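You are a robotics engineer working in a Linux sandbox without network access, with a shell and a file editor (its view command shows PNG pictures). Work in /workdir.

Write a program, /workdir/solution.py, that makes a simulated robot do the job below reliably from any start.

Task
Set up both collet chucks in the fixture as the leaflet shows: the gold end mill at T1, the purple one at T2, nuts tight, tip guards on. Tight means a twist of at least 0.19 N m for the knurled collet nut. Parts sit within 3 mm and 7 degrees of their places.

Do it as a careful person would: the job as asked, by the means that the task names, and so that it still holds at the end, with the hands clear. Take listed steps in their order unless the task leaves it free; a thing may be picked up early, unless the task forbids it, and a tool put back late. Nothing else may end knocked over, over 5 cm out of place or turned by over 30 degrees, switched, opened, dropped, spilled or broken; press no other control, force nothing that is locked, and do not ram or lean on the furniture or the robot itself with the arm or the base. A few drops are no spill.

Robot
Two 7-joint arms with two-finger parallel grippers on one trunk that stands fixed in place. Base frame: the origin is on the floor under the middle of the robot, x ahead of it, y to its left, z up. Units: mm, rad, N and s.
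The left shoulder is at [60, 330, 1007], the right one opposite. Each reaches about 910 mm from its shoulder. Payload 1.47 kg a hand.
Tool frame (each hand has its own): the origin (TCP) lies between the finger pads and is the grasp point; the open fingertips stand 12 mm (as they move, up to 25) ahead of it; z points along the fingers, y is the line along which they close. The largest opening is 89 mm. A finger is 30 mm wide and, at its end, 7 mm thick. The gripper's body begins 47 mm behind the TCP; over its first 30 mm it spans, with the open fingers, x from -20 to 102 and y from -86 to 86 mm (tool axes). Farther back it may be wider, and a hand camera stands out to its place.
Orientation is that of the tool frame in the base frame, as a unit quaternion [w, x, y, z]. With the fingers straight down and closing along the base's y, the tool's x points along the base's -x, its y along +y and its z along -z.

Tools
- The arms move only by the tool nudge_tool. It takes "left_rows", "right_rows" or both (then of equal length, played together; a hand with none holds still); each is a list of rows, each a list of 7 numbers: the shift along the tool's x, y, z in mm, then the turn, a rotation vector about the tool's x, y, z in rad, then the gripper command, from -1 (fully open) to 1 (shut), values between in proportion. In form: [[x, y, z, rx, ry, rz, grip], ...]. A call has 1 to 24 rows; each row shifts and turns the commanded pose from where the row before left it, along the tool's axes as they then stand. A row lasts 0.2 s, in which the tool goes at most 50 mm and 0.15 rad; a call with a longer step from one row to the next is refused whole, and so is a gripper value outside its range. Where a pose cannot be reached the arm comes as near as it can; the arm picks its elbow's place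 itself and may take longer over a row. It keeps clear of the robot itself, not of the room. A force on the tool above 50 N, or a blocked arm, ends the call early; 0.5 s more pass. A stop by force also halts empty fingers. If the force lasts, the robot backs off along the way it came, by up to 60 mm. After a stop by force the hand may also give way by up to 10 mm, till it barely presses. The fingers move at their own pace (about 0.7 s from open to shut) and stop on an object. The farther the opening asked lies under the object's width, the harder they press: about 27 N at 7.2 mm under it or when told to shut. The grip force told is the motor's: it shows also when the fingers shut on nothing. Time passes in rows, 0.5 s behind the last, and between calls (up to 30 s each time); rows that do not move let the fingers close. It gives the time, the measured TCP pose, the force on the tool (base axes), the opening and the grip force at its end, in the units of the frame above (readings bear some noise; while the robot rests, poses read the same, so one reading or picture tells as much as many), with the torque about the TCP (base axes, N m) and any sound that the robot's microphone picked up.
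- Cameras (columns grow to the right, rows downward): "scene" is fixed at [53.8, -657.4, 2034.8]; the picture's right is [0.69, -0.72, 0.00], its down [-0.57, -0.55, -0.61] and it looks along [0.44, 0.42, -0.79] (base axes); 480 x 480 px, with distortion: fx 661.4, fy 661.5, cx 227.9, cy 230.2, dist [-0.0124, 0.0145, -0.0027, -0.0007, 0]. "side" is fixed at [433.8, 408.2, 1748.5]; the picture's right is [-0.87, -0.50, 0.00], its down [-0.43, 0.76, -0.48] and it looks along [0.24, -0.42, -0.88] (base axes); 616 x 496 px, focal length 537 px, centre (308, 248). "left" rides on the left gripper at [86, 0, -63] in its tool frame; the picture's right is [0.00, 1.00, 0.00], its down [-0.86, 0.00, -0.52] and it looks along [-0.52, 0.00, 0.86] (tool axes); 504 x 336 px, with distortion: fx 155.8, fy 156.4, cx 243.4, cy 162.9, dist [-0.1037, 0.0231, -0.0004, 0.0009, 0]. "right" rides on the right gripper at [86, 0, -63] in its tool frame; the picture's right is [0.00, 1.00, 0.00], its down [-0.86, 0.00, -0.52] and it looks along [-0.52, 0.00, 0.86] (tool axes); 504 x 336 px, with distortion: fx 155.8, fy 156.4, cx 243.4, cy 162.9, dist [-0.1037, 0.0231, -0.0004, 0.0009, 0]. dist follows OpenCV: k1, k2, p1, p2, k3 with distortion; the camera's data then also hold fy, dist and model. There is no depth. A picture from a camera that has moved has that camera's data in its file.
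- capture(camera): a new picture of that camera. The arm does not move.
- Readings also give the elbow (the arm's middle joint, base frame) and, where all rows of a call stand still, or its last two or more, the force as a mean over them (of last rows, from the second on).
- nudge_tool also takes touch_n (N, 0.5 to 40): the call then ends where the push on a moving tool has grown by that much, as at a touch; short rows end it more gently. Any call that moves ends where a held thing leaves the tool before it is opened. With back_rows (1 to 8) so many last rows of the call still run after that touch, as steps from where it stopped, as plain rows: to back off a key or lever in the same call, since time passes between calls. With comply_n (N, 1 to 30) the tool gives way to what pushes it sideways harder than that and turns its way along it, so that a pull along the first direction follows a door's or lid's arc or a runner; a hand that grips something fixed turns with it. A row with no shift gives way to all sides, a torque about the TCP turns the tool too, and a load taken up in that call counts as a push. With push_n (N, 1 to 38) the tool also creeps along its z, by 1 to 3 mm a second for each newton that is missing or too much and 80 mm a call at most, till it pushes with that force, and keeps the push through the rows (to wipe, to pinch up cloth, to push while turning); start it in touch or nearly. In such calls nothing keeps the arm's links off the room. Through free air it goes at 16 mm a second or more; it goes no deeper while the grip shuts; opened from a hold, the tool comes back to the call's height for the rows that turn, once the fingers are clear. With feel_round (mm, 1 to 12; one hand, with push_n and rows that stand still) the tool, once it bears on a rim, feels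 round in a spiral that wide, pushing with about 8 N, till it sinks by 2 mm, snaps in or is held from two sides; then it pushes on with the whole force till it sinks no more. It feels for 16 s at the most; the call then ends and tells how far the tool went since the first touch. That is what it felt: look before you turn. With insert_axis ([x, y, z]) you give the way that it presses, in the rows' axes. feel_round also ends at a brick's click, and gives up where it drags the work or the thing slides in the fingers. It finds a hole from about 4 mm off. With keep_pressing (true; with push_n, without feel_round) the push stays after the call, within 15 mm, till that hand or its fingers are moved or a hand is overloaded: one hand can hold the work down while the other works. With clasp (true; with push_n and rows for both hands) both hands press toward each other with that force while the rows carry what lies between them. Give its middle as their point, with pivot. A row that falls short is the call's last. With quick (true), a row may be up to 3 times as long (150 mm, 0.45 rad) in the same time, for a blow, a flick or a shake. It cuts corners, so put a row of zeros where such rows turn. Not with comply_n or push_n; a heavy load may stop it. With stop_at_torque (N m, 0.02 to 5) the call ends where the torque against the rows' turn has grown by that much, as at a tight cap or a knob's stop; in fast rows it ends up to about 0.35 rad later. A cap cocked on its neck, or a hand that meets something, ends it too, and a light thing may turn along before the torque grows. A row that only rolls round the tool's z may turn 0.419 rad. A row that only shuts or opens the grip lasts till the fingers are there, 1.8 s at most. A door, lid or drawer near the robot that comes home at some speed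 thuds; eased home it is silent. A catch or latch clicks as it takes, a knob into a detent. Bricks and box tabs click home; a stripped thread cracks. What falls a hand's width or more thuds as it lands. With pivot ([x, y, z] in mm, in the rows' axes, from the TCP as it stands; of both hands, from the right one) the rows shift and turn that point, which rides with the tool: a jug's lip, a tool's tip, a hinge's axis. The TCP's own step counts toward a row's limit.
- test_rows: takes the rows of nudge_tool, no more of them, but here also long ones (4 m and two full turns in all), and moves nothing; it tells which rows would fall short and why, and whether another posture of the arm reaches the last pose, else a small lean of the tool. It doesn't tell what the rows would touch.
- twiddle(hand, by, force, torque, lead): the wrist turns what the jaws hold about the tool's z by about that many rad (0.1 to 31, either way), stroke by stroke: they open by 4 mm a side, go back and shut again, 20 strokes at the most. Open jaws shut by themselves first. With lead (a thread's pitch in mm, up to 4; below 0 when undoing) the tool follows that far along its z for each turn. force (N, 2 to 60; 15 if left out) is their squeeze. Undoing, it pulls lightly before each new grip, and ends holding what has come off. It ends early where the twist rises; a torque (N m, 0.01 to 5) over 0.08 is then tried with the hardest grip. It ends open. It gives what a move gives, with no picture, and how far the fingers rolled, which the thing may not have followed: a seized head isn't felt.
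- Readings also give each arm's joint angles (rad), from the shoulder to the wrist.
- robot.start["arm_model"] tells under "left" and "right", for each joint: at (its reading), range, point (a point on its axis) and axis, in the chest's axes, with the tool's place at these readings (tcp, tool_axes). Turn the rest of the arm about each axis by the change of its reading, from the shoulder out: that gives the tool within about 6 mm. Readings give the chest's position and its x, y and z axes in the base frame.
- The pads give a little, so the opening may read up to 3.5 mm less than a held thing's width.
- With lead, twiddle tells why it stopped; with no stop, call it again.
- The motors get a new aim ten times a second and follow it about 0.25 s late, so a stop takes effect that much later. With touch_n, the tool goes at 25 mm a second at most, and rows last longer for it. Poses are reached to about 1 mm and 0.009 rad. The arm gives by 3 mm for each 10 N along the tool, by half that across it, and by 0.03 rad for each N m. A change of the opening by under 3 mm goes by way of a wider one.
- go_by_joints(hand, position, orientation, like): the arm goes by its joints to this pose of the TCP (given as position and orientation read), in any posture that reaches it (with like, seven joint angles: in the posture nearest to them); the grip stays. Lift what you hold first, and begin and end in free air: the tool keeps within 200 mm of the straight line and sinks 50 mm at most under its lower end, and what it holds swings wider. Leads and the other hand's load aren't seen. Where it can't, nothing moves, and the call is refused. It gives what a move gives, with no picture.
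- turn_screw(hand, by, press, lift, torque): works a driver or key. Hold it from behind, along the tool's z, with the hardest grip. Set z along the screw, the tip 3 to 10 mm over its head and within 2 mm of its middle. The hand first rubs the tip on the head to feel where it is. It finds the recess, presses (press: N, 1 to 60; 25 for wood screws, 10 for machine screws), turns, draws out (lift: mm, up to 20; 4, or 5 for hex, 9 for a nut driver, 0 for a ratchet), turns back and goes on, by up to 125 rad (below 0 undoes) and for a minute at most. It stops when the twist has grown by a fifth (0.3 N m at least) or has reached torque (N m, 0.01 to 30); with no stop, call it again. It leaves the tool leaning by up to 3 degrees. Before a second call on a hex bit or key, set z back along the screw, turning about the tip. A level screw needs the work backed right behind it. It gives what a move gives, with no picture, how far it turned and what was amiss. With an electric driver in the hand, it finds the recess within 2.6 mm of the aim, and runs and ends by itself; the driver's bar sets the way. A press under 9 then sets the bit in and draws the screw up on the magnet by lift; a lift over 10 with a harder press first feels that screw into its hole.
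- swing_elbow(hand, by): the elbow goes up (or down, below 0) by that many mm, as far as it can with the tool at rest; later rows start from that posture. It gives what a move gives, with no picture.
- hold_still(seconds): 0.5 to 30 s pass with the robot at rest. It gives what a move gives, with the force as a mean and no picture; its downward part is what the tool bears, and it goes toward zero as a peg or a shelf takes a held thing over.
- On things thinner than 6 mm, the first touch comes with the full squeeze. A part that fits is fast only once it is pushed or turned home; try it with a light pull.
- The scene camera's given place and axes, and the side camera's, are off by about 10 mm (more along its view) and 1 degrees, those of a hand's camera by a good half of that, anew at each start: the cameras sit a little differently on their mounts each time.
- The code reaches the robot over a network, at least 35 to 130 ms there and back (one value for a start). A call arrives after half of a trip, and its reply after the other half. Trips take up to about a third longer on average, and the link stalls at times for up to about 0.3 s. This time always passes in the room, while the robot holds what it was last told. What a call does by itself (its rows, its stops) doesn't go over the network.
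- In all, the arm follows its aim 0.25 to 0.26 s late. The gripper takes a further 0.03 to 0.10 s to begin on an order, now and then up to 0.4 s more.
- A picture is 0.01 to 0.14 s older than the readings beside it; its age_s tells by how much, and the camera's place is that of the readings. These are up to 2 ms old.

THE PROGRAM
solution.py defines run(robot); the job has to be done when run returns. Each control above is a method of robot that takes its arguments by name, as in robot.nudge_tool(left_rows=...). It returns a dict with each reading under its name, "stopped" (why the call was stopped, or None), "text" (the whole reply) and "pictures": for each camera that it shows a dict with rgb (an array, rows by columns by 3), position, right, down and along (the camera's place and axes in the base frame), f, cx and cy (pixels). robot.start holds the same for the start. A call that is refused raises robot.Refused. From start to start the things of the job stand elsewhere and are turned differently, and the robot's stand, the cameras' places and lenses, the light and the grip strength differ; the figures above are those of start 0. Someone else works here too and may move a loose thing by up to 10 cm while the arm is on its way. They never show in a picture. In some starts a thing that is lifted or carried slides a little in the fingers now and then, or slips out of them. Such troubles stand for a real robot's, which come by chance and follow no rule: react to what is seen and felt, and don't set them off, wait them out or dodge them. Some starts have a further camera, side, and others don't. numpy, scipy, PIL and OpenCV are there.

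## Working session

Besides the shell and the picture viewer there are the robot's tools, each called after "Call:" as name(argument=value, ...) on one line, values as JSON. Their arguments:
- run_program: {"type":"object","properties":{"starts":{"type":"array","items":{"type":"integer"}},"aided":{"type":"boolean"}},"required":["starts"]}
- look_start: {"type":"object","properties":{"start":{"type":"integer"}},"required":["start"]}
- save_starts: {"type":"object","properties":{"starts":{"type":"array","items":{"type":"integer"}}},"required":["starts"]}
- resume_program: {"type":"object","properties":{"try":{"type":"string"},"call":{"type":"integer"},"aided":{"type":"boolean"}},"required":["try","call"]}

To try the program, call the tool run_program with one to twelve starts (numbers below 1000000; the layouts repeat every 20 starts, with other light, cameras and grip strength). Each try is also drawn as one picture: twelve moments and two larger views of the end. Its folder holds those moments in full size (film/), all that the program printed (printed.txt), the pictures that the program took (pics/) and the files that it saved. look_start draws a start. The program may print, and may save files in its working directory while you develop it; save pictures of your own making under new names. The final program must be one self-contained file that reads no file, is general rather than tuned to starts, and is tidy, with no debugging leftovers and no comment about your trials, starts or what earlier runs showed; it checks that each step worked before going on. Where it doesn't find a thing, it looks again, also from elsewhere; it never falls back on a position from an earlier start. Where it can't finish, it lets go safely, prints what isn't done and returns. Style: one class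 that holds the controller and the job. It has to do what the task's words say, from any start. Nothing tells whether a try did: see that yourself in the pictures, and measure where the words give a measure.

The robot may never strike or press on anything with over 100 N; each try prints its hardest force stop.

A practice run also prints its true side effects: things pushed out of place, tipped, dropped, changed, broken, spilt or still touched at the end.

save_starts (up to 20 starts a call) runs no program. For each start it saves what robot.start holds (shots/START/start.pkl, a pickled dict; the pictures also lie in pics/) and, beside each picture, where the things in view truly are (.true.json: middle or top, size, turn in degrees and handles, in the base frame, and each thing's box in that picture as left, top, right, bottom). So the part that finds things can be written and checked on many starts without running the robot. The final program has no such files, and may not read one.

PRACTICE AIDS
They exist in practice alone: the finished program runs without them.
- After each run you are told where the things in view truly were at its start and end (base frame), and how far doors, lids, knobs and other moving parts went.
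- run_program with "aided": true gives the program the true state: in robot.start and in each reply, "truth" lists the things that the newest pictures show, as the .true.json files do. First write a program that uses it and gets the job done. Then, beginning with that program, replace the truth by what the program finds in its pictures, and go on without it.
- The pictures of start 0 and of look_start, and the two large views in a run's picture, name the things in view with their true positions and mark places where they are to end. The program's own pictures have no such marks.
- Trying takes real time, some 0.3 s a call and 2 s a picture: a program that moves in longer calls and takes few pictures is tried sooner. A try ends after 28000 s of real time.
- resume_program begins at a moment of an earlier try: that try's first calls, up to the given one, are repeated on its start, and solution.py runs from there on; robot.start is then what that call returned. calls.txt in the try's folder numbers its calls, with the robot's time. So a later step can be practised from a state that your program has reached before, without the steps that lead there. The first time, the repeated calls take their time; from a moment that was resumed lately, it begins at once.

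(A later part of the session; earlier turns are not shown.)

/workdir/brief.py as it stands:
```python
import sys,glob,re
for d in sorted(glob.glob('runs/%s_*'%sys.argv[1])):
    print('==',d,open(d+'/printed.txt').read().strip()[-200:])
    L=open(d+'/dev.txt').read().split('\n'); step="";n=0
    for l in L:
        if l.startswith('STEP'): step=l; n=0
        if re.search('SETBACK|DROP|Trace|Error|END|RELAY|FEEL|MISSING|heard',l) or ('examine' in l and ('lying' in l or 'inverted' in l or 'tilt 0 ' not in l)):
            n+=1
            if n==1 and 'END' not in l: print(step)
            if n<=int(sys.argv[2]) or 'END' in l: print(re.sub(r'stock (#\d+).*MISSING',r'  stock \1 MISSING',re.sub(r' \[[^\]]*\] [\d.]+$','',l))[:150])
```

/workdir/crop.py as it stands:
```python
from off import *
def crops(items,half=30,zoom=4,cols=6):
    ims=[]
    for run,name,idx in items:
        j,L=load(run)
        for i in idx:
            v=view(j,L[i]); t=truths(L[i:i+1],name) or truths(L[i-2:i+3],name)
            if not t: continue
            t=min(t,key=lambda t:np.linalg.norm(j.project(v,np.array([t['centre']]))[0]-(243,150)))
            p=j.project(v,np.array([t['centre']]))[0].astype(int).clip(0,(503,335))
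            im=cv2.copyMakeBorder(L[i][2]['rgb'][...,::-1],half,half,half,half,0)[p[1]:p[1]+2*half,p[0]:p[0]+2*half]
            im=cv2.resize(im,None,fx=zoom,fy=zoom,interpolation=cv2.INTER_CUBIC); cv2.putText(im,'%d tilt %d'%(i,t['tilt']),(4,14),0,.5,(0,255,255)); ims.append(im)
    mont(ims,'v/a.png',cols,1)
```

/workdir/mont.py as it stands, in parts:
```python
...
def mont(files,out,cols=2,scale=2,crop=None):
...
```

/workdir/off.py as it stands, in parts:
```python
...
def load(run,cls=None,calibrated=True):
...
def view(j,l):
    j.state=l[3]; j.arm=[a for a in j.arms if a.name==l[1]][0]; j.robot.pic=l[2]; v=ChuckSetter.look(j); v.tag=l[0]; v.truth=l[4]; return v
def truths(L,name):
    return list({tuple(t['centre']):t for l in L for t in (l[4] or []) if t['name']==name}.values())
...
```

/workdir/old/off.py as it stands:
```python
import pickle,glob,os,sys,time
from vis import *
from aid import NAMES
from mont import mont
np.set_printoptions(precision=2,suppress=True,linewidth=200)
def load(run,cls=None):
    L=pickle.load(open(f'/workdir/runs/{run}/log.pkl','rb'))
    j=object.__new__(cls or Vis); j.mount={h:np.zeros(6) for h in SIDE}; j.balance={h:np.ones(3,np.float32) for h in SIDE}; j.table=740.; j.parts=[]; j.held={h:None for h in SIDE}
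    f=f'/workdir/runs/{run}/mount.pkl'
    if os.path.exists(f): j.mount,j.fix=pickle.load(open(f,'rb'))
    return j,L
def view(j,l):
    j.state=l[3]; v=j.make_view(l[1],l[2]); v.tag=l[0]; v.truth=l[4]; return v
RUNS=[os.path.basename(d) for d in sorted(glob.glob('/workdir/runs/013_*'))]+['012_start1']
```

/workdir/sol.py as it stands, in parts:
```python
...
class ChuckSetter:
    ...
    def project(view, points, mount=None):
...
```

Call:
run_program(starts=[14,15,16,17,18,19,20,22,23,24,25,26], aided=true)

```text
start 14: the program ran to its end; ended at 910 s after 504 calls; force stops 0; side effects: none; picture: runs/027_start14/film.png
truly, at the start (base frame, mm): collet chuck middle [705.0, 298.0, 807.0], turned 3.0 degrees; yellow ringed collet middle [574.0, -166.0, 758.0], turned 92.0 degrees; gold coated end mill middle [750.0, -363.0, 779.0], turned 62.0 degrees; yellow tip guard middle [621.0, -207.0, 752.0], turned 62.0 degrees; collet chuck middle [751.0, 221.0, 807.0], turned 45.0 degrees; blue ringed collet middle [668.0, -257.0, 758.0], turned 54.0 degrees; purple coated end mill middle [723.0, -413.0, 782.0], turned 102.0 degrees; blue tip guard middle [618.0, -295.0, 752.0], turned 70.0 degrees; knurled collet nut middle [608.0, 53.0, 751.0], turned 89.0 degrees; knurled collet nut middle [564.0, 183.0, 751.0], turned 86.0 degrees; end mill stand middle [736.0, -388.0, 755.0], turned -118.0 degrees
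truly, at the end (base frame, mm): collet chuck middle [723.0, 6.0, 817.0], turned -92.0 degrees; yellow ringed collet middle [722.0, 6.0, 868.0], turned 92.0 degrees; gold coated end mill middle [723.0, 6.0, 883.0], turned 110.0 degrees; yellow tip guard middle [723.0, 6.0, 906.0], turned 80.0 degrees; collet chuck middle [724.0, -115.0, 817.0], turned 90.0 degrees; blue ringed collet middle [724.0, -115.0, 868.0], turned 54.0 degrees; purple coated end mill middle [724.0, -115.0, 886.0], turned 127.0 degrees; blue tip guard middle [724.0, -114.0, 913.0], turned 88.0 degrees; knurled collet nut middle [724.0, -115.0, 876.0], turned 75.0 degrees; knurled collet nut middle [723.0, 6.0, 876.0], turned 76.0 degrees; chuck stand middle [728.0, 260.0, 777.0], turned -59.0 degrees; end mill stand middle [736.0, -388.0, 755.0], turned -118.0 degrees

start 15: the program ran to its end; ended at 3338 s after 1616 calls; force stops 0; side effects: none; picture: runs/027_start15/film.png
truly, at the start (base frame, mm): collet chuck middle [702.0, 326.0, 807.0], turned -28.0 degrees; yellow ringed collet middle [566.0, -199.0, 758.0], turned 102.0 degrees; gold coated end mill middle [766.0, -236.0, 779.0], turned 104.0 degrees; yellow tip guard middle [635.0, -214.0, 752.0], turned 63.0 degrees; collet chuck middle [702.0, 236.0, 807.0], turned 14.0 degrees; blue ringed collet middle [733.0, -366.0, 758.0], turned 75.0 degrees; purple coated end mill middle [780.0, -291.0, 782.0], turned 144.0 degrees; blue tip guard middle [641.0, -283.0, 752.0], turned 119.0 degrees; knurled collet nut middle [564.0, 110.0, 751.0], turned 104.0 degrees; knurled collet nut middle [703.0, 128.0, 751.0], turned 112.0 degrees
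truly, at the end (base frame, mm): collet chuck middle [723.0, 5.0, 817.0], turned -91.0 degrees; yellow ringed collet middle [723.0, 6.0, 868.0], turned -158.0 degrees; gold coated end mill middle [723.0, 6.0, 883.0], turned 124.0 degrees; yellow tip guard middle [635.0, -214.0, 752.0], turned 63.0 degrees; collet chuck middle [723.0, -115.0, 817.0], turned -92.0 degrees; blue ringed collet middle [723.0, -114.0, 868.0], turned 71.0 degrees; purple coated end mill middle [723.0, -115.0, 886.0], turned 158.0 degrees; blue tip guard middle [723.0, -115.0, 913.0], turned 129.0 degrees; knurled collet nut middle [723.0, -115.0, 876.0], turned 86.0 degrees; knurled collet nut middle [723.0, 7.0, 893.0], turned 18.0 degrees; chuck stand middle [702.0, 281.0, 777.0], turned -90.0 degrees; end mill stand middle [772.0, -264.0, 755.0], turned -75.0 degrees
Not done: T1 nut tight, T1 yellow tip guard

start 16: the program ran to its end; ended at 1070 s after 655 calls; force stops 0; side effects: cc guard on the floor; picture: runs/027_start16/film.png
truly, at the start (base frame, mm): collet chuck middle [687.0, 313.0, 807.0], turned 4.0 degrees; yellow ringed collet middle [550.0, -171.0, 758.0], turned 80.0 degrees; gold coated end mill middle [767.0, -305.0, 779.0], turned 103.0 degrees; yellow tip guard middle [592.0, -234.0, 752.0], turned 85.0 degrees; collet chuck middle [735.0, 237.0, 807.0], turned 46.0 degrees; blue ringed collet middle [701.0, -392.0, 758.0], turned 62.0 degrees; purple coated end mill middle [780.0, -359.0, 782.0], turned 143.0 degrees; blue tip guard middle [658.0, -231.0, 752.0], turned 53.0 degrees; knurled collet nut middle [600.0, 69.0, 751.0], turned 76.0 degrees; knurled collet nut middle [696.0, 133.0, 751.0], turned 98.0 degrees; red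 tape gun middle [717.0, 774.0, 769.0], turned 10.0 degrees; brown carton right bottom flap middle [583.0, 1005.0, 745.0], turned to -0.0 degrees (shut 90.0, open 0.0)
truly, at the end (base frame, mm): collet chuck middle [723.0, 6.0, 817.0], turned 88.0 degrees; yellow ringed collet middle [723.0, 6.0, 868.0], turned 86.0 degrees; gold coated end mill middle [724.0, 6.0, 883.0], turned 117.0 degrees; yellow tip guard middle [724.0, 7.0, 906.0], turned 101.0 degrees; collet chuck middle [723.0, -116.0, 817.0], turned -92.0 degrees; blue ringed collet middle [723.0, -116.0, 868.0], turned 88.0 degrees; purple coated end mill middle [722.0, -115.0, 886.0], turned 163.0 degrees; blue tip guard middle [-151.0, -1252.0, 9.0], turned -157.0 degrees; knurled collet nut middle [723.0, -116.0, 876.0], turned 66.0 degrees; knurled collet nut middle [723.0, 6.0, 876.0], turned 61.0 degrees; chuck stand middle [711.0, 275.0, 777.0], turned -58.0 degrees; end mill stand middle [774.0, -332.0, 755.0], turned -76.0 degrees
truly, parts that move: brown carton right bottom flap turns from 90 (shut) to 0 (open) degrees: -0 at the start, -0 to -0 on the way, -0 at the end
Not done: T2 blue tip guard

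start 17: the program ran to its end; ended at 845 s after 475 calls; force stops 0; side effects: none; picture: runs/027_start17/film.png
truly, at the start (base frame, mm): collet chuck middle [749.0, 284.0, 807.0], turned -47.0 degrees; yellow ringed collet middle [720.0, -263.0, 758.0], turned 126.0 degrees; gold coated end mill middle [731.0, -368.0, 779.0], turned 85.0 degrees; yellow tip guard middle [648.0, -293.0, 752.0], turned 72.0 degrees; collet chuck middle [720.0, 198.0, 807.0], turned -5.0 degrees; blue ringed collet middle [518.0, -267.0, 758.0], turned 74.0 degrees; purple coated end mill middle [727.0, -423.0, 782.0], turned 125.0 degrees; blue tip guard middle [671.0, -248.0, 752.0], turned 124.0 degrees; knurled collet nut middle [543.0, 157.0, 751.0], turned 56.0 degrees; knurled collet nut middle [543.0, 239.0, 751.0], turned 107.0 degrees; chuck stand middle [734.0, 241.0, 777.0], turned -109.0 degrees
truly, at the end (base frame, mm): collet chuck middle [723.0, 5.0, 817.0], turned -90.0 degrees; yellow ringed collet middle [722.0, 5.0, 868.0], turned 145.0 degrees; gold coated end mill middle [722.0, 5.0, 883.0], turned 120.0 degrees; yellow tip guard middle [723.0, 5.0, 906.0], turned 62.0 degrees; collet chuck middle [723.0, -114.0, 817.0], turned -92.0 degrees; blue ringed collet middle [724.0, -114.0, 868.0], turned 88.0 degrees; purple coated end mill middle [724.0, -115.0, 886.0], turned 145.0 degrees; blue tip guard middle [724.0, -114.0, 913.0], turned 124.0 degrees; knurled collet nut middle [723.0, -114.0, 876.0], turned 32.0 degrees; knurled collet nut middle [723.0, 5.0, 876.0], turned 95.0 degrees; chuck stand middle [734.0, 241.0, 777.0], turned -109.0 degrees; end mill stand middle [728.0, -394.0, 755.0], turned -95.0 degrees

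start 18: the program ran to its end; ended at 832 s after 472 calls; force stops 0; side effects: none; picture: runs/027_start18/film.png
truly, at the start (base frame, mm): collet chuck middle [726.0, 285.0, 807.0], turned -30.0 degrees; yellow ringed collet middle [580.0, -176.0, 758.0], turned 56.0 degrees; gold coated end mill middle [738.0, -281.0, 779.0], turned 56.0 degrees; yellow tip guard middle [541.0, -283.0, 752.0], turned 98.0 degrees; collet chuck middle [722.0, 195.0, 807.0], turned 12.0 degrees; blue ringed collet middle [681.0, -397.0, 758.0], turned 71.0 degrees; purple coated end mill middle [707.0, -327.0, 782.0], turned 96.0 degrees; blue tip guard middle [625.0, -363.0, 752.0], turned 119.0 degrees; knurled collet nut middle [612.0, 70.0, 751.0], turned 95.0 degrees; knurled collet nut middle [553.0, 264.0, 751.0], turned 92.0 degrees; chuck stand middle [724.0, 240.0, 777.0], turned -92.0 degrees; end mill stand middle [723.0, -304.0, 755.0], turned -124.0 degrees
truly, at the end (base frame, mm): collet chuck middle [723.0, 5.0, 817.0], turned -92.0 degrees; yellow ringed collet middle [723.0, 5.0, 868.0], turned 65.0 degrees; gold coated end mill middle [723.0, 5.0, 883.0], turned 56.0 degrees; yellow tip guard middle [723.0, 5.0, 906.0], turned 121.0 degrees; collet chuck middle [723.0, -114.0, 817.0], turned 88.0 degrees; blue ringed collet middle [723.0, -114.0, 868.0], turned 57.0 degrees; purple coated end mill middle [723.0, -114.0, 886.0], turned 116.0 degrees; blue tip guard middle [723.0, -115.0, 913.0], turned 143.0 degrees; knurled collet nut middle [723.0, -114.0, 876.0], turned 82.0 degrees; knurled collet nut middle [723.0, 5.0, 876.0], turned 78.0 degrees; chuck stand middle [724.0, 240.0, 777.0], turned -92.0 degrees; end mill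 stand middle [721.0, -303.0, 755.0], turned -124.0 degrees

start 19: the program ran to its end; ended at 869 s after 484 calls; force stops 0; side effects: none; picture: runs/027_start19/film.png
truly, at the start (base frame, mm): collet chuck middle [741.0, 270.0, 807.0], turned -16.0 degrees; yellow ringed collet middle [624.0, -234.0, 758.0], turned 100.0 degrees; gold coated end mill middle [722.0, -249.0, 779.0], turned 79.0 degrees; yellow tip guard middle [526.0, -316.0, 752.0], turned 57.0 degrees; collet chuck middle [760.0, 182.0, 807.0], turned 26.0 degrees; blue ringed collet middle [623.0, -382.0, 758.0], turned 103.0 degrees; purple coated end mill middle [711.0, -304.0, 782.0], turned 119.0 degrees; blue tip guard middle [685.0, -382.0, 752.0], turned 121.0 degrees; knurled collet nut middle [600.0, 99.0, 751.0], turned 117.0 degrees; knurled collet nut middle [552.0, 274.0, 751.0], turned 61.0 degrees
truly, at the end (base frame, mm): collet chuck middle [723.0, 6.0, 817.0], turned 88.0 degrees; yellow ringed collet middle [724.0, 6.0, 868.0], turned 118.0 degrees; gold coated end mill middle [724.0, 6.0, 883.0], turned 107.0 degrees; yellow tip guard middle [724.0, 5.0, 906.0], turned 82.0 degrees; collet chuck middle [723.0, -115.0, 817.0], turned -92.0 degrees; blue ringed collet middle [723.0, -115.0, 868.0], turned 118.0 degrees; purple coated end mill middle [724.0, -116.0, 886.0], turned 134.0 degrees; blue tip guard middle [724.0, -115.0, 913.0], turned 136.0 degrees; knurled collet nut middle [723.0, -115.0, 876.0], turned 92.0 degrees; knurled collet nut middle [723.0, 6.0, 876.0], turned 48.0 degrees; end mill stand middle [717.0, -276.0, 755.0], turned -102.0 degrees; chuck stand middle [750.0, 226.0, 777.0], turned -78.0 degrees

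start 20: the program ran to its end; ended at 796 s after 469 calls; force stops 0; side effects: none; picture: runs/027_start20/film.png
truly, at the start (base frame, mm): collet chuck middle [738.0, 304.0, 807.0], turned -31.0 degrees; yellow ringed collet middle [518.0, -161.0, 758.0], turned 101.0 degrees; gold coated end mill middle [781.0, -280.0, 779.0], turned 64.0 degrees; yellow tip guard middle [635.0, -163.0, 752.0], turned 75.0 degrees; collet chuck middle [732.0, 214.0, 807.0], turned 11.0 degrees; blue ringed collet middle [649.0, -376.0, 758.0], turned 120.0 degrees; purple coated end mill middle [756.0, -331.0, 782.0], turned 104.0 degrees; blue tip guard middle [576.0, -360.0, 752.0], turned 78.0 degrees; knurled collet nut middle [583.0, 102.0, 751.0], turned 82.0 degrees; knurled collet nut middle [575.0, 280.0, 751.0], turned 75.0 degrees; chuck stand middle [735.0, 259.0, 777.0], turned -93.0 degrees
truly, at the end (base frame, mm): collet chuck middle [723.0, 5.0, 817.0], turned -92.0 degrees; yellow ringed collet middle [723.0, 4.0, 868.0], turned 101.0 degrees; gold coated end mill middle [723.0, 4.0, 883.0], turned 104.0 degrees; yellow tip guard middle [723.0, 4.0, 906.0], turned 99.0 degrees; collet chuck middle [723.0, -114.0, 817.0], turned -92.0 degrees; blue ringed collet middle [724.0, -114.0, 868.0], turned 143.0 degrees; purple coated end mill middle [724.0, -114.0, 886.0], turned 119.0 degrees; blue tip guard middle [723.0, -114.0, 913.0], turned 98.0 degrees; knurled collet nut middle [723.0, -114.0, 876.0], turned 61.0 degrees; knurled collet nut middle [723.0, 5.0, 876.0], turned 52.0 degrees; chuck stand middle [735.0, 259.0, 777.0], turned -93.0 degrees; end mill stand middle [768.0, -305.0, 755.0], turned -116.0 degrees

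start 22: the program ran to its end; ended at 884 s after 531 calls; force stops 0; side effects: none; picture: runs/027_start22/film.png
truly, at the start (base frame, mm): collet chuck middle [676.0, 313.0, 807.0], turned -41.0 degrees; yellow ringed collet middle [623.0, -201.0, 758.0], turned 98.0 degrees; gold coated end mill middle [710.0, -264.0, 779.0], turned 91.0 degrees; yellow tip guard middle [572.0, -297.0, 752.0], turned 100.0 degrees; collet chuck middle [656.0, 226.0, 807.0], turned 1.0 degrees; blue ringed collet middle [636.0, -255.0, 758.0], turned 114.0 degrees; purple coated end mill middle [711.0, -320.0, 782.0], turned 131.0 degrees; blue tip guard middle [546.0, -389.0, 752.0], turned 63.0 degrees; knurled collet nut middle [626.0, 42.0, 751.0], turned 111.0 degrees; knurled collet nut middle [564.0, 253.0, 751.0], turned 91.0 degrees; end mill stand middle [711.0, -292.0, 755.0], turned -89.0 degrees
truly, at the end (base frame, mm): collet chuck middle [723.0, 5.0, 817.0], turned -92.0 degrees; yellow ringed collet middle [723.0, 5.0, 868.0], turned 38.0 degrees; gold coated end mill middle [722.0, 5.0, 883.0], turned 109.0 degrees; yellow tip guard middle [723.0, 5.0, 906.0], turned 123.0 degrees; collet chuck middle [723.0, -115.0, 817.0], turned 88.0 degrees; blue ringed collet middle [724.0, -115.0, 868.0], turned 115.0 degrees; purple coated end mill middle [724.0, -115.0, 886.0], turned 151.0 degrees; blue tip guard middle [724.0, -115.0, 913.0], turned 88.0 degrees; knurled collet nut middle [723.0, -115.0, 876.0], turned 96.0 degrees; knurled collet nut middle [723.0, 5.0, 876.0], turned 79.0 degrees; chuck stand middle [666.0, 269.0, 777.0], turned -103.0 degrees; end mill stand middle [710.0, -293.0, 755.0], turned -89.0 degrees

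start 23: the program ran to its end; ended at 776 s after 511 calls; force stops 0; side effects: cc nut on the floor; picture: runs/027_start23/film.png
truly, at the start (base frame, mm): collet chuck middle [730.0, 251.0, 807.0], turned -51.0 degrees; yellow ringed collet middle [576.0, -183.0, 758.0], turned 74.0 degrees; gold coated end mill middle [719.0, -215.0, 779.0], turned 101.0 degrees; yellow tip guard middle [538.0, -290.0, 752.0], turned 67.0 degrees; collet chuck middle [695.0, 168.0, 807.0], turned -9.0 degrees; blue ringed collet middle [560.0, -229.0, 758.0], turned 82.0 degrees; purple coated end mill middle [730.0, -270.0, 782.0], turned 141.0 degrees; blue tip guard middle [650.0, -251.0, 752.0], turned 67.0 degrees; knurled collet nut middle [583.0, 134.0, 751.0], turned 118.0 degrees; knurled collet nut middle [535.0, 288.0, 751.0], turned 71.0 degrees; chuck stand middle [713.0, 210.0, 777.0], turned -113.0 degrees
truly, at the end (base frame, mm): collet chuck middle [724.0, 5.0, 817.0], turned -90.0 degrees; yellow ringed collet middle [724.0, 6.0, 868.0], turned 40.0 degrees; gold coated end mill middle [724.0, 6.0, 883.0], turned 119.0 degrees; yellow tip guard middle [538.0, -290.0, 752.0], turned 67.0 degrees; collet chuck middle [723.0, -114.0, 817.0], turned -92.0 degrees; blue ringed collet middle [723.0, -115.0, 868.0], turned 79.0 degrees; purple coated end mill middle [723.0, -115.0, 886.0], turned 154.0 degrees; blue tip guard middle [723.0, -115.0, 913.0], turned 78.0 degrees; knurled collet nut middle [331.0, 105.0, 11.0], turned -24.0 degrees; knurled collet nut middle [723.0, -114.0, 876.0], turned 47.0 degrees; chuck stand middle [713.0, 210.0, 777.0], turned -113.0 degrees; end mill stand middle [723.0, -242.0, 755.0], turned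 -79.0 degrees
truly, parts that move: brown carton right wall turns from 90 (shut) to 0 (open) degrees: 2 at the start, 2 to 2 on the way, 2 at the end; brown carton right bottom flap turns from 90 (shut) to 0 (open) degrees: -0 at the start, -0 to -0 on the way, -0 at the end
Not done: T1 nut, T1 nut tight, T1 yellow tip guard

start 24: the program ran to its end; ended at 970 s after 553 calls; force stops 0; side effects: none; picture: runs/027_start24/film.png
truly, at the start (base frame, mm): collet chuck middle [650.0, 251.0, 807.0], turned -19.0 degrees; yellow ringed collet middle [653.0, -302.0, 758.0], turned 107.0 degrees; gold coated end mill middle [740.0, -349.0, 779.0], turned 112.0 degrees; yellow tip guard middle [587.0, -200.0, 752.0], turned 72.0 degrees; collet chuck middle [664.0, 162.0, 807.0], turned 23.0 degrees; blue ringed collet middle [656.0, -365.0, 758.0], turned 101.0 degrees; purple coated end mill middle [761.0, -401.0, 782.0], turned 152.0 degrees; blue tip guard middle [673.0, -236.0, 752.0], turned 117.0 degrees; knurled collet nut middle [525.0, 109.0, 751.0], turned 85.0 degrees; knurled collet nut middle [547.0, 281.0, 751.0], turned 66.0 degrees; chuck stand middle [657.0, 206.0, 777.0], turned -81.0 degrees
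truly, at the end (base frame, mm): collet chuck middle [723.0, 5.0, 817.0], turned -89.0 degrees; yellow ringed collet middle [724.0, 5.0, 868.0], turned 73.0 degrees; gold coated end mill middle [723.0, 5.0, 883.0], turned 32.0 degrees; yellow tip guard middle [723.0, 5.0, 906.0], turned 92.0 degrees; collet chuck middle [723.0, -115.0, 817.0], turned -92.0 degrees; blue ringed collet middle [722.0, -116.0, 868.0], turned -29.0 degrees; purple coated end mill middle [723.0, -116.0, 886.0], turned 172.0 degrees; blue tip guard middle [722.0, -116.0, 913.0], turned 125.0 degrees; knurled collet nut middle [723.0, -115.0, 876.0], turned 37.0 degrees; knurled collet nut middle [723.0, 5.0, 876.0], turned 56.0 degrees; chuck stand middle [657.0, 206.0, 777.0], turned -81.0 degrees; end mill stand middle [750.0, -375.0, 755.0], turned -68.0 degrees

start 25: the program ran to its end; ended at 820 s after 468 calls; force stops 0; side effects: none; picture: runs/027_start25/film.png
truly, at the start (base frame, mm): collet chuck middle [685.0, 248.0, 807.0], turned -4.0 degrees; yellow ringed collet middle [633.0, -184.0, 758.0], turned 64.0 degrees; gold coated end mill middle [753.0, -279.0, 779.0], turned 69.0 degrees; yellow tip guard middle [579.0, -305.0, 752.0], turned 71.0 degrees; collet chuck middle [722.0, 165.0, 807.0], turned 38.0 degrees; blue ringed collet middle [722.0, -407.0, 758.0], turned 83.0 degrees; purple coated end mill middle [733.0, -331.0, 782.0], turned 109.0 degrees; blue tip guard middle [526.0, -326.0, 752.0], turned 73.0 degrees; knurled collet nut middle [542.0, 47.0, 751.0], turned 94.0 degrees; knurled collet nut middle [542.0, 285.0, 751.0], turned 121.0 degrees; chuck stand middle [704.0, 207.0, 777.0], turned -66.0 degrees
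truly, at the end (base frame, mm): collet chuck middle [723.0, 5.0, 817.0], turned -92.0 degrees; yellow ringed collet middle [723.0, 4.0, 868.0], turned 64.0 degrees; gold coated end mill middle [724.0, 4.0, 883.0], turned 109.0 degrees; yellow tip guard middle [723.0, 5.0, 906.0], turned 97.0 degrees; collet chuck middle [723.0, -114.0, 817.0], turned -92.0 degrees; blue ringed collet middle [723.0, -114.0, 868.0], turned 46.0 degrees; purple coated end mill middle [723.0, -114.0, 886.0], turned 125.0 degrees; blue tip guard middle [724.0, -114.0, 913.0], turned 90.0 degrees; knurled collet nut middle [723.0, -114.0, 876.0], turned 78.0 degrees; knurled collet nut middle [723.0, 5.0, 876.0], turned 104.0 degrees; chuck stand middle [703.0, 206.0, 777.0], turned -66.0 degrees; end mill stand middle [743.0, -305.0, 755.0], turned -111.0 degrees

start 26: the program ran to its end; ended at 883 s after 534 calls; force stops 0; side effects: none; picture: runs/027_start26/film.png
truly, at the start (base frame, mm): collet chuck middle [680.0, 240.0, 807.0], turned -18.0 degrees; yellow ringed collet middle [592.0, -176.0, 758.0], turned 104.0 degrees; gold coated end mill middle [721.0, -279.0, 779.0], turned 126.0 degrees; yellow tip guard middle [620.0, -313.0, 752.0], turned 128.0 degrees; collet chuck middle [695.0, 151.0, 807.0], turned 24.0 degrees; blue ringed collet middle [701.0, -409.0, 758.0], turned 85.0 degrees; purple coated end mill middle [754.0, -324.0, 782.0], turned 166.0 degrees; blue tip guard middle [585.0, -410.0, 752.0], turned 81.0 degrees; knurled collet nut middle [551.0, 39.0, 751.0], turned 94.0 degrees; knurled collet nut middle [571.0, 308.0, 751.0], turned 99.0 degrees; chuck stand middle [687.0, 195.0, 777.0], turned -80.0 degrees
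truly, at the end (base frame, mm): collet chuck middle [723.0, 5.0, 817.0], turned -92.0 degrees; yellow ringed collet middle [723.0, 5.0, 868.0], turned 99.0 degrees; gold coated end mill middle [723.0, 5.0, 883.0], turned 154.0 degrees; yellow tip guard middle [723.0, 5.0, 906.0], turned 153.0 degrees; collet chuck middle [723.0, -115.0, 817.0], turned -92.0 degrees; blue ringed collet middle [723.0, -114.0, 868.0], turned 130.0 degrees; purple coated end mill middle [724.0, -114.0, 886.0], turned -178.0 degrees; blue tip guard middle [724.0, -113.0, 913.0], turned 108.0 degrees; knurled collet nut middle [723.0, -115.0, 876.0], turned 78.0 degrees; knurled collet nut middle [723.0, 5.0, 876.0], turned 78.0 degrees; chuck stand middle [687.0, 195.0, 777.0], turned -80.0 degrees; end mill stand middle [738.0, -301.0, 755.0], turned -54.0 degrees
```

```bash
cd /workdir && cp sol.py old/sol_027.py && python brief.py 027 9
```

```text
== runs/027_start14 
STEP key_in  1 t 116.5 call 75
  SETBACK the chuck did not drop onto its keys t 187.6 call 106
STEP fit btg 1 t 855.5 call 476
    FEEL None ['the right tool went since the first touch: [0.0, 0.7, -0.3]']
END t 909.7 calls 504 pics 92 cpu 20
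== runs/027_start15 Not done: T1 nut tight, T1 yellow tip guard
STEP fit n 1 t 338.1 call 222
    ['heard: thud']
  SETBACK stopped in row 11 (right hand): the held thing left the tool; the commanded pose is now the measured one t 370.7 call 241
  SETBACK the nut is not on its station t 378.2 call 248
  examine #67 inverted q0.68 [0.54, 0.76] err [-0.1 -1.  -0.6] tilt 180 yaw 83
  plan [ 577.9 -168.   750.4] right cost 13.0 az -33->-33 tilt 55->55 roll 0 RELAY call 267
  examine #72 lying q0.75 [0.64, 0.6] err [-0.5  1.2 -1.1] tilt 90 yaw 12 hd 83
  SETBACK the fingers missed the nut t 441.1 call 295
STEP fit n 0 t 657.5 call 397
  examine #90 lying q0.72 [0.72, 0.73] err [-0.9 -0.3 -1.1] tilt 90 yaw 12 hd -71
    FEEL None ['the right tool went since the first touch: [0.0, 0.1, -0.2]']
STEP tighten  0 t 724.5 call 428
 tw-0.03 tw0.02 tw0.03 tw-0.01 tw0.00 tw-0.01 tw-0.00 tw-0.02 tw0.03 tw0.02 tw-0.03 tw-0.03 tw-0.01 tw0.02 tw-0.02 tw0.00 tw0.01 tw0.01 tw0.02 tw-0.02
 tw-0.02 tw0.01 tw-0.01 tw0.02 tw0.00 tw0.01 tw0.02 tw-0.01 tw0.01 tw-0.00 tw0.01 tw0.04 tw-0.01 tw-0.00 tw0.02 tw-0.03 tw0.02 tw0.04 tw0.00 tw0.01  S
 tw0.00 tw-0.02 tw0.01 tw0.00 tw-0.03 tw-0.03 tw0.00 tw-0.02 tw-0.05 tw-0.01 tw-0.04 tw-0.04 tw-0.00 tw-0.04 tw0.00 tw-0.05 tw0.04 tw0.00 tw-0.02 tw-0
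 tw-0.02 tw0.00 tw-0.02 tw0.02 tw-0.00 tw-0.02 tw-0.06 tw0.03 tw0.02 tw0.02 tw-0.02 tw0.03 tw0.02 tw-0.00 tw0.05 tw0.03 tw0.05 tw0.02 tw0.03 tw0.01  S
 tw-0.00 tw-0.02 tw-0.02 tw-0.02 tw-0.01 tw0.03 tw0.02 tw-0.02 tw0.01 tw0.00 tw-0.02 tw0.01 tw-0.02 tw0.03 tw0.01 tw0.02 tw-0.04 tw-0.04 tw0.01 tw0.00
 tw-0.01 tw-0.01 tw0.02 tw0.02 tw0.02 tw0.04 tw0.03 tw0.03 tw0.01 tw0.00 tw0.00 tw0.00 tw-0.04 tw0.00 tw0.00 tw-0.00 tw-0.03 tw-0.00 tw0.01 tw0.02  SE
 tw0.03 tw0.00 tw0.07 tw-0.03 tw0.02 tw-0.02 tw-0.01 tw0.01 tw-0.02 tw-0.03 tw0.01 tw0.03 tw-0.01 tw-0.00 tw0.02 tw-0.00 tw-0.00 tw0.03 tw-0.02 tw-0.0
 tw0.01 tw0.01 tw-0.00 tw-0.03 tw0.02 tw0.02 tw0.01 tw-0.02 tw-0.02 tw-0.02 tw0.01 tw-0.03 tw0.02 tw0.01 tw0.03 tw0.02 tw-0.02 tw-0.01 tw0.00 tw-0.02 
 tw0.02 tw-0.02 tw-0.03 tw-0.00 tw-0.00 tw0.00 tw-0.01 tw-0.01 tw0.03 tw-0.02 tw0.03 tw-0.02 tw0.05 tw0.01 tw-0.07 tw-0.01 tw0.02 tw0.01 tw-0.01 tw0.0
STEP fit btg 1 t 3295.9 call 1589
    FEEL stopped in row 2 (right hand): it sank and bears again, or is held from two sides; the commanded pos ['the right tool went since the first to
END t 3338.0 calls 1616 pics 142 cpu 56
== runs/027_start16 Not done: T2 blue tip guard
STEP fit pem 1 t 355.3 call 221
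  SETBACK stopped in row 8 (right hand): the held thing left the tool; the commanded pose is now the measured one t 366.9 call 231
  SETBACK the purple end mill is not on its station t 374.0 call 238
STEP fit btg 1 t 844.0 call 481
    ['heard: thud']
  SETBACK stopped in row 13 (right hand): the held thing left the tool; the commanded pose is now the measured one t 862.2 call 496
  SETBACK the blue tip guard is not on its station t 870.0 call 503
  examine #101 lying q0.76  err [ 0.2  0.  -0.2] tilt 90 yaw -11 hd -100
    ['heard: thud']
  SETBACK the blue tip guard slipped out of the fingers t 915.0 call 536
  SETBACK the blue tip guard is not on its station t 926.1 call 545
  stock #110 MISSING ['blue tip guard']
  SETBACK no blue tip guard was found t 939.1 call 557
END t 1070.0 calls 655 pics 142 cpu 46
== runs/027_start17 
STEP fit ytg 0 t 727.8 call 402
    FEEL None ['the right tool went since the first touch: [-0.2, 0.6, -0.3]']
STEP fit btg 1 t 784.7 call 430
  SETBACK the blue tip guard is no longer where it was t 790.0 call 434
END t 845.1 calls 475 pics 92 cpu 16
== runs/027_start18 
END t 832.0 calls 472 pics 86 cpu 16
== runs/027_start19 
END t 868.6 calls 484 pics 86 cpu 14
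== runs/027_start20 
END t 796.1 calls 469 pics 86 cpu 14
== runs/027_start22 
STEP fit bc 1 t 268.5 call 167
  SETBACK the blue collet slipped out of the fingers t 283.6 call 181
  SETBACK the blue collet is not on its station t 290.5 call 188
STEP fit n 1 t 398.0 call 270
  SETBACK the nut is no longer where it was t 414.7 call 281
END t 883.6 calls 531 pics 104 cpu 25
== runs/027_start23 Not done: T1 nut, T1 nut tight, T1 yellow tip guard
STEP fit n 1 t 322.2 call 223
    ['heard: thud, thud, thud']
  SETBACK stopped in row 14 (right hand): the held thing left the tool; the commanded pose is now the measured one t 352.5 call 242
  SETBACK the nut is not on its station t 359.6 call 249
  stock #65 MISSING ['nut']
STEP fit n 0 t 571.9 call 356
  SETBACK no nut was found t 571.9 call 356
  stock #78 MISSING ['nut']
  SETBACK no nut was found t 584.7 call 368
  SETBACK the nut is no longer where it was t 611.9 call 386
  stock #88 MISSING ['nut']
  SETBACK no nut was found t 626.4 call 398
  stock #92 MISSING ['nut']
  SETBACK no nut was found t 642.7 call 410
  stock #96 MISSING ['nut']
END t 775.7 calls 511 pics 123 cpu 46
== runs/027_start24 
STEP fit bc 1 t 247.9 call 158
  SETBACK stopped in row 7 (right hand): the held thing left the tool; the commanded pose is now the measured one t 267.3 call 173
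  SETBACK the blue collet is not on its station t 274.6 call 180
  examine #51 lying q0.42  err [ 0.  -1.5 -1.2] tilt 90 yaw 70 hd 158
STEP fit gem 0 t 344.8 call 226
  SETBACK stopped in row 8 (right hand): the held thing left the tool; the commanded pose is now the measured one t 356.3 call 236
  SETBACK the gold end mill is not on its station t 363.8 call 243
  examine #67 lying q0.49  err [-0.2 -2.1 -0.7] tilt 90 yaw 27 hd 117
    FEEL None ['the right tool went since the first touch: [-1.6, 2.3, -0.4]']
STEP fit ytg 0 t 878.4 call 497
    FEEL None ['the right tool went since the first touch: [-0.1, -0.6, -0.8]']
END t 969.5 calls 553 pics 109 cpu 26
== runs/027_start25 
END t 819.9 calls 468 pics 86 cpu 15
== runs/027_start26 
STEP fit c 0 t 158.4 call 98
  SETBACK the chuck slipped out of the fingers t 182.4 call 112
STEP fit yc 0 t 212.6 call 135
  SETBACK stopped in row 3 (right hand): the held thing left the tool; the commanded pose is now the measured one t 231.8 call 152
  SETBACK the yellow collet is not on its station t 239.8 call 160
STEP fit bc 1 t 288.2 call 198
    ['heard: thud']
  SETBACK stopped in row 9 (right hand): the held thing left the tool; the commanded pose is now the measured one t 307.7 call 213
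  SETBACK the blue collet is not on its station t 314.5 call 220
END t 883.0 calls 534 pics 108 cpu 25
```

```bash
cd /workdir && sed -n '/STEP fit n 1/,/STEP tighten  0/p' runs/027_start15/dev.txt | cut -c1-190 | grep -v "^ tw\|stroke" ; echo; sed -n '/STEP fit btg/,$p' runs/027_start16/dev.txt | cut -c1-190 | head -26; echo; sed -n '/STEP fit n 1/,$p' runs/027_start23/dev.txt | cut -c1-190 | head -12
```

```text
STEP fit n 1 t 338.1 call 222
  examine #56 up q0.67 [0.82, 0.32] err [ 0.8  0.3 -0.6] tilt 0 yaw 112
  plan [703.8 128.3 750.4] right cost 6.2 az 15->18 tilt 42->42 roll -0  call 231
  refine #56 q0.66 a1502 err [-1.7  0.  -0.6] tilt 0 yaw 112
  refine #57 q0.60 a1851 err [-2.7 -1.  -0.6] tilt 0 yaw 112
  refine #58 q0.55 a3250 err [-1.2 -1.  -0.6] tilt 0 yaw 112
    ['heard: thud']
  SETBACK stopped in row 11 (right hand): the held thing left the tool; the commanded pose is now the measured one t 370.7 call 241 [-0.3  0.2  0.6  2.1 -0.4  0.3  0.3] 0.0
  release foot [ 657.6 -132.9  942.1] gap 0.0
  inspect #61 n q 0.34 0.31 0.24 0.07 off None seat err [144.9  52.2 129.4] tilt 180 yaw 83
  SETBACK the nut is not on its station t 378.2 call 248 [-0.1  0.4  0.6  1.9 -0.5  0.5  0.4] 88.9
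stock #65 leafl 2/-0 chuck 1/-1 end m 1/-1 n 0.8 q0.66 n 2.4 q0.36 ytg 0.5 q0.78 btg 0.3 q0.65
  examine #67 inverted q0.68 [0.54, 0.76] err [-0.1 -1.  -0.6] tilt 180 yaw 83
  plan [ 577.9 -168.   750.4] right cost 13.0 az -33->-33 tilt 55->55 roll 0 RELAY call 267
  refine #67 q0.30 a1684 err [ 0.4 -0.7 -0.6] tilt 180 yaw 83
  refine #68 q0.36 a2109 err [-0.1 -0.5 -0.6] tilt 180 yaw 83
  refine #69 q0.45 a3757 err [-0.3 -0.2 -0.6] tilt 180 yaw 83
  rest [ 556.  -150.2  768.8] az -78 tilt -35 call 276
  touch over end [ 0.7 -0.4  5.5] stopped in row 12 (right hand) F [ 0.1 -0.2  0.6] gap 44.6 call 278
  release foot [ 555.7 -146.   763.4] gap 44.6
  examine #72 lying q0.75 [0.64, 0.6] err [-0.5  1.2 -1.1] tilt 90 yaw 12 hd 83
  plan [ 550.5 -135.8  761.9] right cost 2.4 az 83->18 tilt -15->75 roll 0  call 286
  refine #72 q0.70 a2062 err [ 1.   4.7 -1.1] tilt 90 yaw 12 hd 83
  refine #73 q0.72 a2109 err [ 1.3  6.1 -1.1] tilt 90 yaw 12 hd 83
  refine #74 q0.63 a4316 err [ 1.2  9.1 -1.1] tilt 90 yaw 12 hd 83
  SETBACK the fingers missed the nut t 441.1 call 295 [ 0.   0.6  0.5  1.8 -0.6  1.  -0.6] 63.6
    miss [ 3.2 -4.5 -2.2 -0.2  0.2  0.4] rows 5 call 306 [  1.  -6.  17. 131. -21.  33.  45.] []
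stock #79 leafl 2/-0 chuck 5/-2 end m 1/-1 n!lying 3.7 q0.60 n 1.8 q0.47 btg 0.8 q0.69 ytg 1.0 q0.74
    miss [-3.2  3.6  4.6 -0.2 -0.3 -0.4] rows 10 call 308 [  5.  16.   8. 134.  -4.  21.  -1.] []
  examine #81 up q0.72 [0.9, 0.38] err [ 0.2  0.3 -0.6] tilt 0 yaw 104
  plan [564.2 110.3 750.4] right cost 2.7 az 41->18 tilt 24->24 roll 0  call 315
  refine #81 q0.83 a1514 err [-0.5 -0.7 -0.6] tilt 0 yaw 104
  refine #82 q0.81 a2054 err [-1.3 -0.7 -0.6] tilt 0 yaw 104
  refine #83 q0.84 a3184 err [ 0.2 -0.7 -0.6] tilt 0 yaw 104
    miss [ 2.2 -0.5 -7.5  0.   0.7 -0. ] rows 29 call 328 [  7.  32.  13.  94. -12.  31.   8.] []
  touch over end [-1.1  0.1  7.8] None F [-1.9 -1.7  7.1] gap 44.8 call 328
  release foot [ 722.  -114.6  869.2] gap 44.8
  inspect #86 n q 0.70 0.70 0.70 0.68 off [-0.5  0.2 -1. ] seat err [ 0.9  0.2 -0.6] tilt 0 yaw 81
STEP tighten  1 t 504.8 call 336
  inspect #88 n q 0.70 0.70 0.70 0.67 off [-0.5  0.  -6. ] seat err [-0.1  0.2  4.4] tilt 0 yaw 85
STEP fit n 0 t 657.5 call 397
  examine #90 lying q0.72 [0.72, 0.73] err [-0.9 -0.3 -1.1] tilt 90 yaw 12 hd -71
  plan [ 543.1 -138.3  761.9] right cost 4.4 az -71->17 tilt -15->75 roll 0  call 402
  refine #90 q0.48 a2141 err [ 2.1 -4.8 -1.1] tilt 90 yaw 12 hd -71
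  refine #91 q0.51 a2088 err [ 2.1 -5.9 -1.1] tilt 90 yaw 12 hd -71
  refine #92 q0.54 a4088 err [ 0.1 -4.  -1.1] tilt 90 yaw 12 hd -71
  bend [ 29.  21.   2. 135.   5. -46.  -3.] gap 43.2 t 682.6
  touch over end [ 0.3  0.3 19. ] stopped in row 6 (right hand): F [0.2 0.2 1.2] gap 43.2 call 417
    FEEL None ['the right tool went since the first touch: [0.0, 0.1, -0.2]']
  release foot [723.5   5.2 880.4] gap 43.2
    miss [-7.6 -1.   1.9  0.6 -1.5 -0.2] rows 3 call 420 [ 38.  49.  -4. 101.  28. -47. -11.] []
  bend [ 32.  15.  -2. 104.  -1.  39.   3.] gap 88.8 t 720.5
  inspect #95 n q 0.56 0.50 0.50 0.50 off [-1. -1.  0.] seat err [ -0.2   0.2 -12.6] tilt 180 yaw 149
STEP tighten  0 t 724.5 call 428

STEP fit btg 1 t 844.0 call 481
  examine #90 up q0.72  err [-0.2 -0.7 -0.2] tilt 0 yaw 53
  plan [ 657.8 -231.7  751.8] right cost 0.0 az 9->18 tilt 24->24 roll -0  call 486
  refine #90 q0.78 a350 err [-0.4 -0.2 -0.2] tilt 0 yaw 53
  refine #91 q0.78 a491 err [-0.2 -0.7 -0.2] tilt 0 yaw 53
  refine #92 q0.70 a860 err [ 0.8 -0.7 -0.2] tilt 0 yaw 53
    ['heard: thud']
  SETBACK stopped in row 13 (right hand): the held thing left the tool; the commanded pose is now the measured one t 862.2 call 496 [ 0.3  0.4 -0.   1.6  0.   0.7 -0. ] 0.0
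  release foot [ 711.9 -119.6  944.2] gap 0.0
  inspect #95 btg q 0.24 0.14 0.00 0.01 off None seat err [119.5  57.9 163.8] tilt 90 yaw -11
  SETBACK the blue tip guard is not on its station t 870.0 call 503 [ 0.4  0.3  0.   1.9 -0.   0.5  0.1] 88.9
stock #99 leafl 2/0 chuck 1/-1 end m 1/-1 btg!lying 1.1 q0.80
  examine #101 lying q0.76  err [ 0.2  0.  -0.2] tilt 90 yaw -11 hd -100
  plan [ 604.2 -173.   748.8] right cost 6.9 az 260->18 tilt -15->75 roll 0  call 522
  refine #101 q0.84 a576 err [ 0.5  1.5 -0.2] tilt 90 yaw -11 hd -100
  refine #102 q0.79 a685 err [ 0.5  2.3 -0.2] tilt 90 yaw -11 hd -100
  refine #103 q0.72 a859 err [ 0.3  2.1 -0.2] tilt 90 yaw -11 hd -100
  touch over end [0.1 0.3 6.4] stopped in row 10 (right hand) F [-0.7 -0.1 -0.1] gap 32.1 call 530
    ['heard: thud']
  bend [ -1.   5.  19. 119.  -3.  33.   2.] gap 0.1 t 912.6
  SETBACK the blue tip guard slipped out of the fingers t 915.0 call 536 [ 0.7  0.6 -0.4  2.1 -0.1 -0.8  0.3] 0.1
  release foot [ 724.3 -114.8  945.3] gap 0.1
  bend [ 24.   5.  -6. 118.   1.  35.  -1.] gap 88.7 t 922.8
  inspect #106 btg q 0.32 0.33 0.00 0.00 off None seat err [ 874.5 1136.9  903.8] tilt 90 yaw -157
  SETBACK the blue tip guard is not on its station t 926.1 call 545 [ 0.4  0.3  0.1  1.9 -0.1  0.5  0.1] 88.7
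stock #110 leafl 3/0 chuck 6/1 end m 0/-0 MISSING ['blue tip guard']

STEP fit n 1 t 322.2 call 223
  examine #56 up q0.76 [0.85, 0.34] err [-0.2  0.7 -0.4] tilt 0 yaw 118
  plan [582.8 134.7 750.6] right cost 3.3 az 42->18 tilt 24->24 roll 0  call 232
  refine #56 q0.78 a1574 err [ 0.6  0.2 -0.4] tilt 0 yaw 118
  refine #57 q0.77 a2201 err [-0.2 -0.3 -0.4] tilt 0 yaw 118
  refine #58 q0.81 a3644 err [-0.2 -0.3 -0.4] tilt 0 yaw 118
    ['heard: thud, thud, thud']
  SETBACK stopped in row 14 (right hand): the held thing left the tool; the commanded pose is now the measured one t 352.5 call 242 [ 0.1  0.5  0.3  1.5 -0.2  0.7  0.1] 0.0
  release foot [ 722.9 -115.4  939. ] gap 0.0
  inspect #61 n q 0.23 0.18 0.09 0.06 off None seat err [ 204.3 -337.9  129.5] tilt 0 yaw 73
  SETBACK the nut is not on its station t 359.6 call 249 [ 0.2  0.3  0.3  1.9 -0.2  0.5  0.2] 88.9
stock #65 leafl 3/-1 chuck 3/-0 end m 1/-1 n 0.8 q0.69 btg 0.5 q0.75 ytg 1.1 q0.74 MISSING ['nut']
```

```bash
cd /workdir && for s in 15 16 22 23 24 26; do echo == $s; grep -A2 "left the tool\|slipped out" runs/027_start$s/dev.txt | grep "release\|SETBACK s\|slipped\|inspect" | cut -c1-130; done; sed -n '/STEP key_in  1/,/STEP fit c 0/p' runs/027_start14/dev.txt | cut -c1-200; head -5 runs/027_start15/calls.txt | cut -c1-200
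```

```text
== 15
  SETBACK stopped in row 11 (right hand): the held thing left the tool; the commanded pose is now the measured one t 370.7 call 24
  release foot [ 657.6 -132.9  942.1] gap 0.0
  inspect #61 n q 0.34 0.31 0.24 0.07 off None seat err [144.9  52.2 129.4] tilt 180 yaw 83
== 16
  SETBACK stopped in row 8 (right hand): the held thing left the tool; the commanded pose is now the measured one t 366.9 call 231
  release foot [ 708.3 -267.2  788.9] gap 0.0
  inspect #54 pem q 0.00 0.00 0.00 0.00 off None seat err [-56.5 243.9 103.8] tilt 0 yaw 146
  SETBACK stopped in row 13 (right hand): the held thing left the tool; the commanded pose is now the measured one t 862.2 call 49
  release foot [ 711.9 -119.6  944.2] gap 0.0
  inspect #95 btg q 0.24 0.14 0.00 0.01 off None seat err [119.5  57.9 163.8] tilt 90 yaw -11
  SETBACK the blue tip guard slipped out of the fingers t 915.0 call 536 [ 0.7  0.6 -0.4  2.1 -0.1 -0.8  0.3] 0.1
  release foot [ 724.3 -114.8  945.3] gap 0.1
== 22
  SETBACK the blue collet slipped out of the fingers t 283.6 call 181 [ 0.6  0.4 -0.2  2.2  0.4  0.1 -0.3] 0.0
  release foot [ 604.2 -153.7  758.3] gap 0.0
  inspect #44 bc q 0.32 0.24 0.22 0.16 off None seat err [120.9  39.8 109.5] tilt 0 yaw 111
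== 23
  SETBACK stopped in row 14 (right hand): the held thing left the tool; the commanded pose is now the measured one t 352.5 call 24
  release foot [ 722.9 -115.4  939. ] gap 0.0
  inspect #61 n q 0.23 0.18 0.09 0.06 off None seat err [ 204.3 -337.9  129.5] tilt 0 yaw 73
== 24
  SETBACK stopped in row 7 (right hand): the held thing left the tool; the commanded pose is now the measured one t 267.3 call 173
  release foot [ 618.4 -146.9  896. ] gap 0.0
  inspect #44 bc q 0.33 0.28 0.26 0.24 off None seat err [144.3  30.9 114.3] tilt 90 yaw 70
  SETBACK stopped in row 8 (right hand): the held thing left the tool; the commanded pose is now the measured one t 356.3 call 236
  release foot [ 685.8 -221.8  785.7] gap 0.0
  inspect #61 gem q 0.25 0.44 0.11 0.00 off None seat err [  6.2 286.9 137.3] tilt 90 yaw 27
== 26
  SETBACK the chuck slipped out of the fingers t 182.4 call 112 [ 0.3  0.7  0.2  1.3 -0.2  0.7  0.1] 0.0
  release foot [722.8   5.5 806.5] gap 0.0
  inspect #28 c q 0.98 off [ 0. -1.  5.] seat err [ 0.7  0.7 -7.4] tilt 0 yaw -33
  SETBACK stopped in row 3 (right hand): the held thing left the tool; the commanded pose is now the measured one t 231.8 call 152
  release foot [615.8 -50.9 805.6] gap 0.1
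  SETBACK stopped in row 9 (right hand): the held thing left the tool; the commanded pose is now the measured one t 307.7 call 213
  release foot [ 666.1 -132.2  895.4] gap 0.0
  inspect #55 bc q 0.34 0.16 0.16 0.11 off None seat err [109.8  29.3 109.5] tilt 0 yaw 133
STEP key_in  1 t 116.5 call 75
  stroke -90 dz -0.3 None twist 0.00 F [-0.7 -0.5  3.9] call 84
  stroke -90 dz 0.5 None twist 0.06 F [-0.4  0.4  7. ] call 90
  stroke -90 dz -0.1 None twist 0.09 F [-1.3  0.4  5.3] call 96
  inspect #23 c q 1.0 off [ 0. -1.  6.] seat err [-1.2 -0.2 -7.5] tilt 0 yaw 136
  SETBACK the chuck did not drop onto its keys t 187.6 call 106 [ 0.6  0.3 -0.2  2.   0.1  0.4 -0. ] 88.8
stock #27 leafl 2/-0 chuck 4/-1 end m 3/-1 c 0.8 q0.70 pem 1.4 q0.52 gem 1.0 q0.58 n 2.0 q0.65 n 1.9 q0.48 bc 0.7 q0.46 btg 0.8 q0.68 ytg 0.1 q0.81 yc 0.7 q0.31
  stroke -54 dz -7.8 stopped in row 6 (right hand): the torque grew by the amount twist 0.01 F [0.4 0.2 0.2] call 127
  touch over end [ 0.4 -0.7 10.1] stopped in row 4 (right hand): F [-0.2 -0.4  1. ] gap 34.7 call 129
  inspect #29 c q 1.0 off [ 0. -1. -1.] seat err [-0.2 -0.2 -0.5] tilt 0 yaw 91
STEP fit c 0 t 234.5 call 136
1 3.5 s go_by_joints
2 7.0 s go_by_joints
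3 8.1 s nudge_tool
4 8.2 s capture
5 9.0 s go_by_joints
```

```bash
cd /workdir && python -c "
from crop import *
import crop
def c2(items,half=42,zoom=3,cols=6):
    ims=[]
    for run,idx in items:
        j,L=load(run)
        for i in idx:
            v=view(j,L[i]); t=[t for t in truths(L[i:i+1],'knurled collet nut') if t['tilt']>20]
            if not t: continue
            t=t[0]
            p=j.project(v,np.array([t['centre']]))[0].astype(int).clip(0,(503,335))
            im=cv2.copyMakeBorder(np.clip(v.rgb[...,::-1]*1.6,0,255).astype(np.uint8),half,half,half,half,0)[p[1]:p[1]+2*half,p[0]:p[0]+2*half]
            im=cv2.resize(im,None,fx=zoom,fy=zoom,interpolation=cv2.INTER_CUBIC); cv2.putText(im,'%d t%d y%d'%(i,t['tilt'],t['yaw']),(4,14),0,.5,(0,255,255)); ims.append(im)
    mont(ims,'v/a.png',cols,1)
c2([('027_start15',[70,71,72,74,88,89,90,92,93,94]),('026_start5',[103,104,121,122,137,138]),('026_start7',[92,93])])
"
```

```text
(no output)
```

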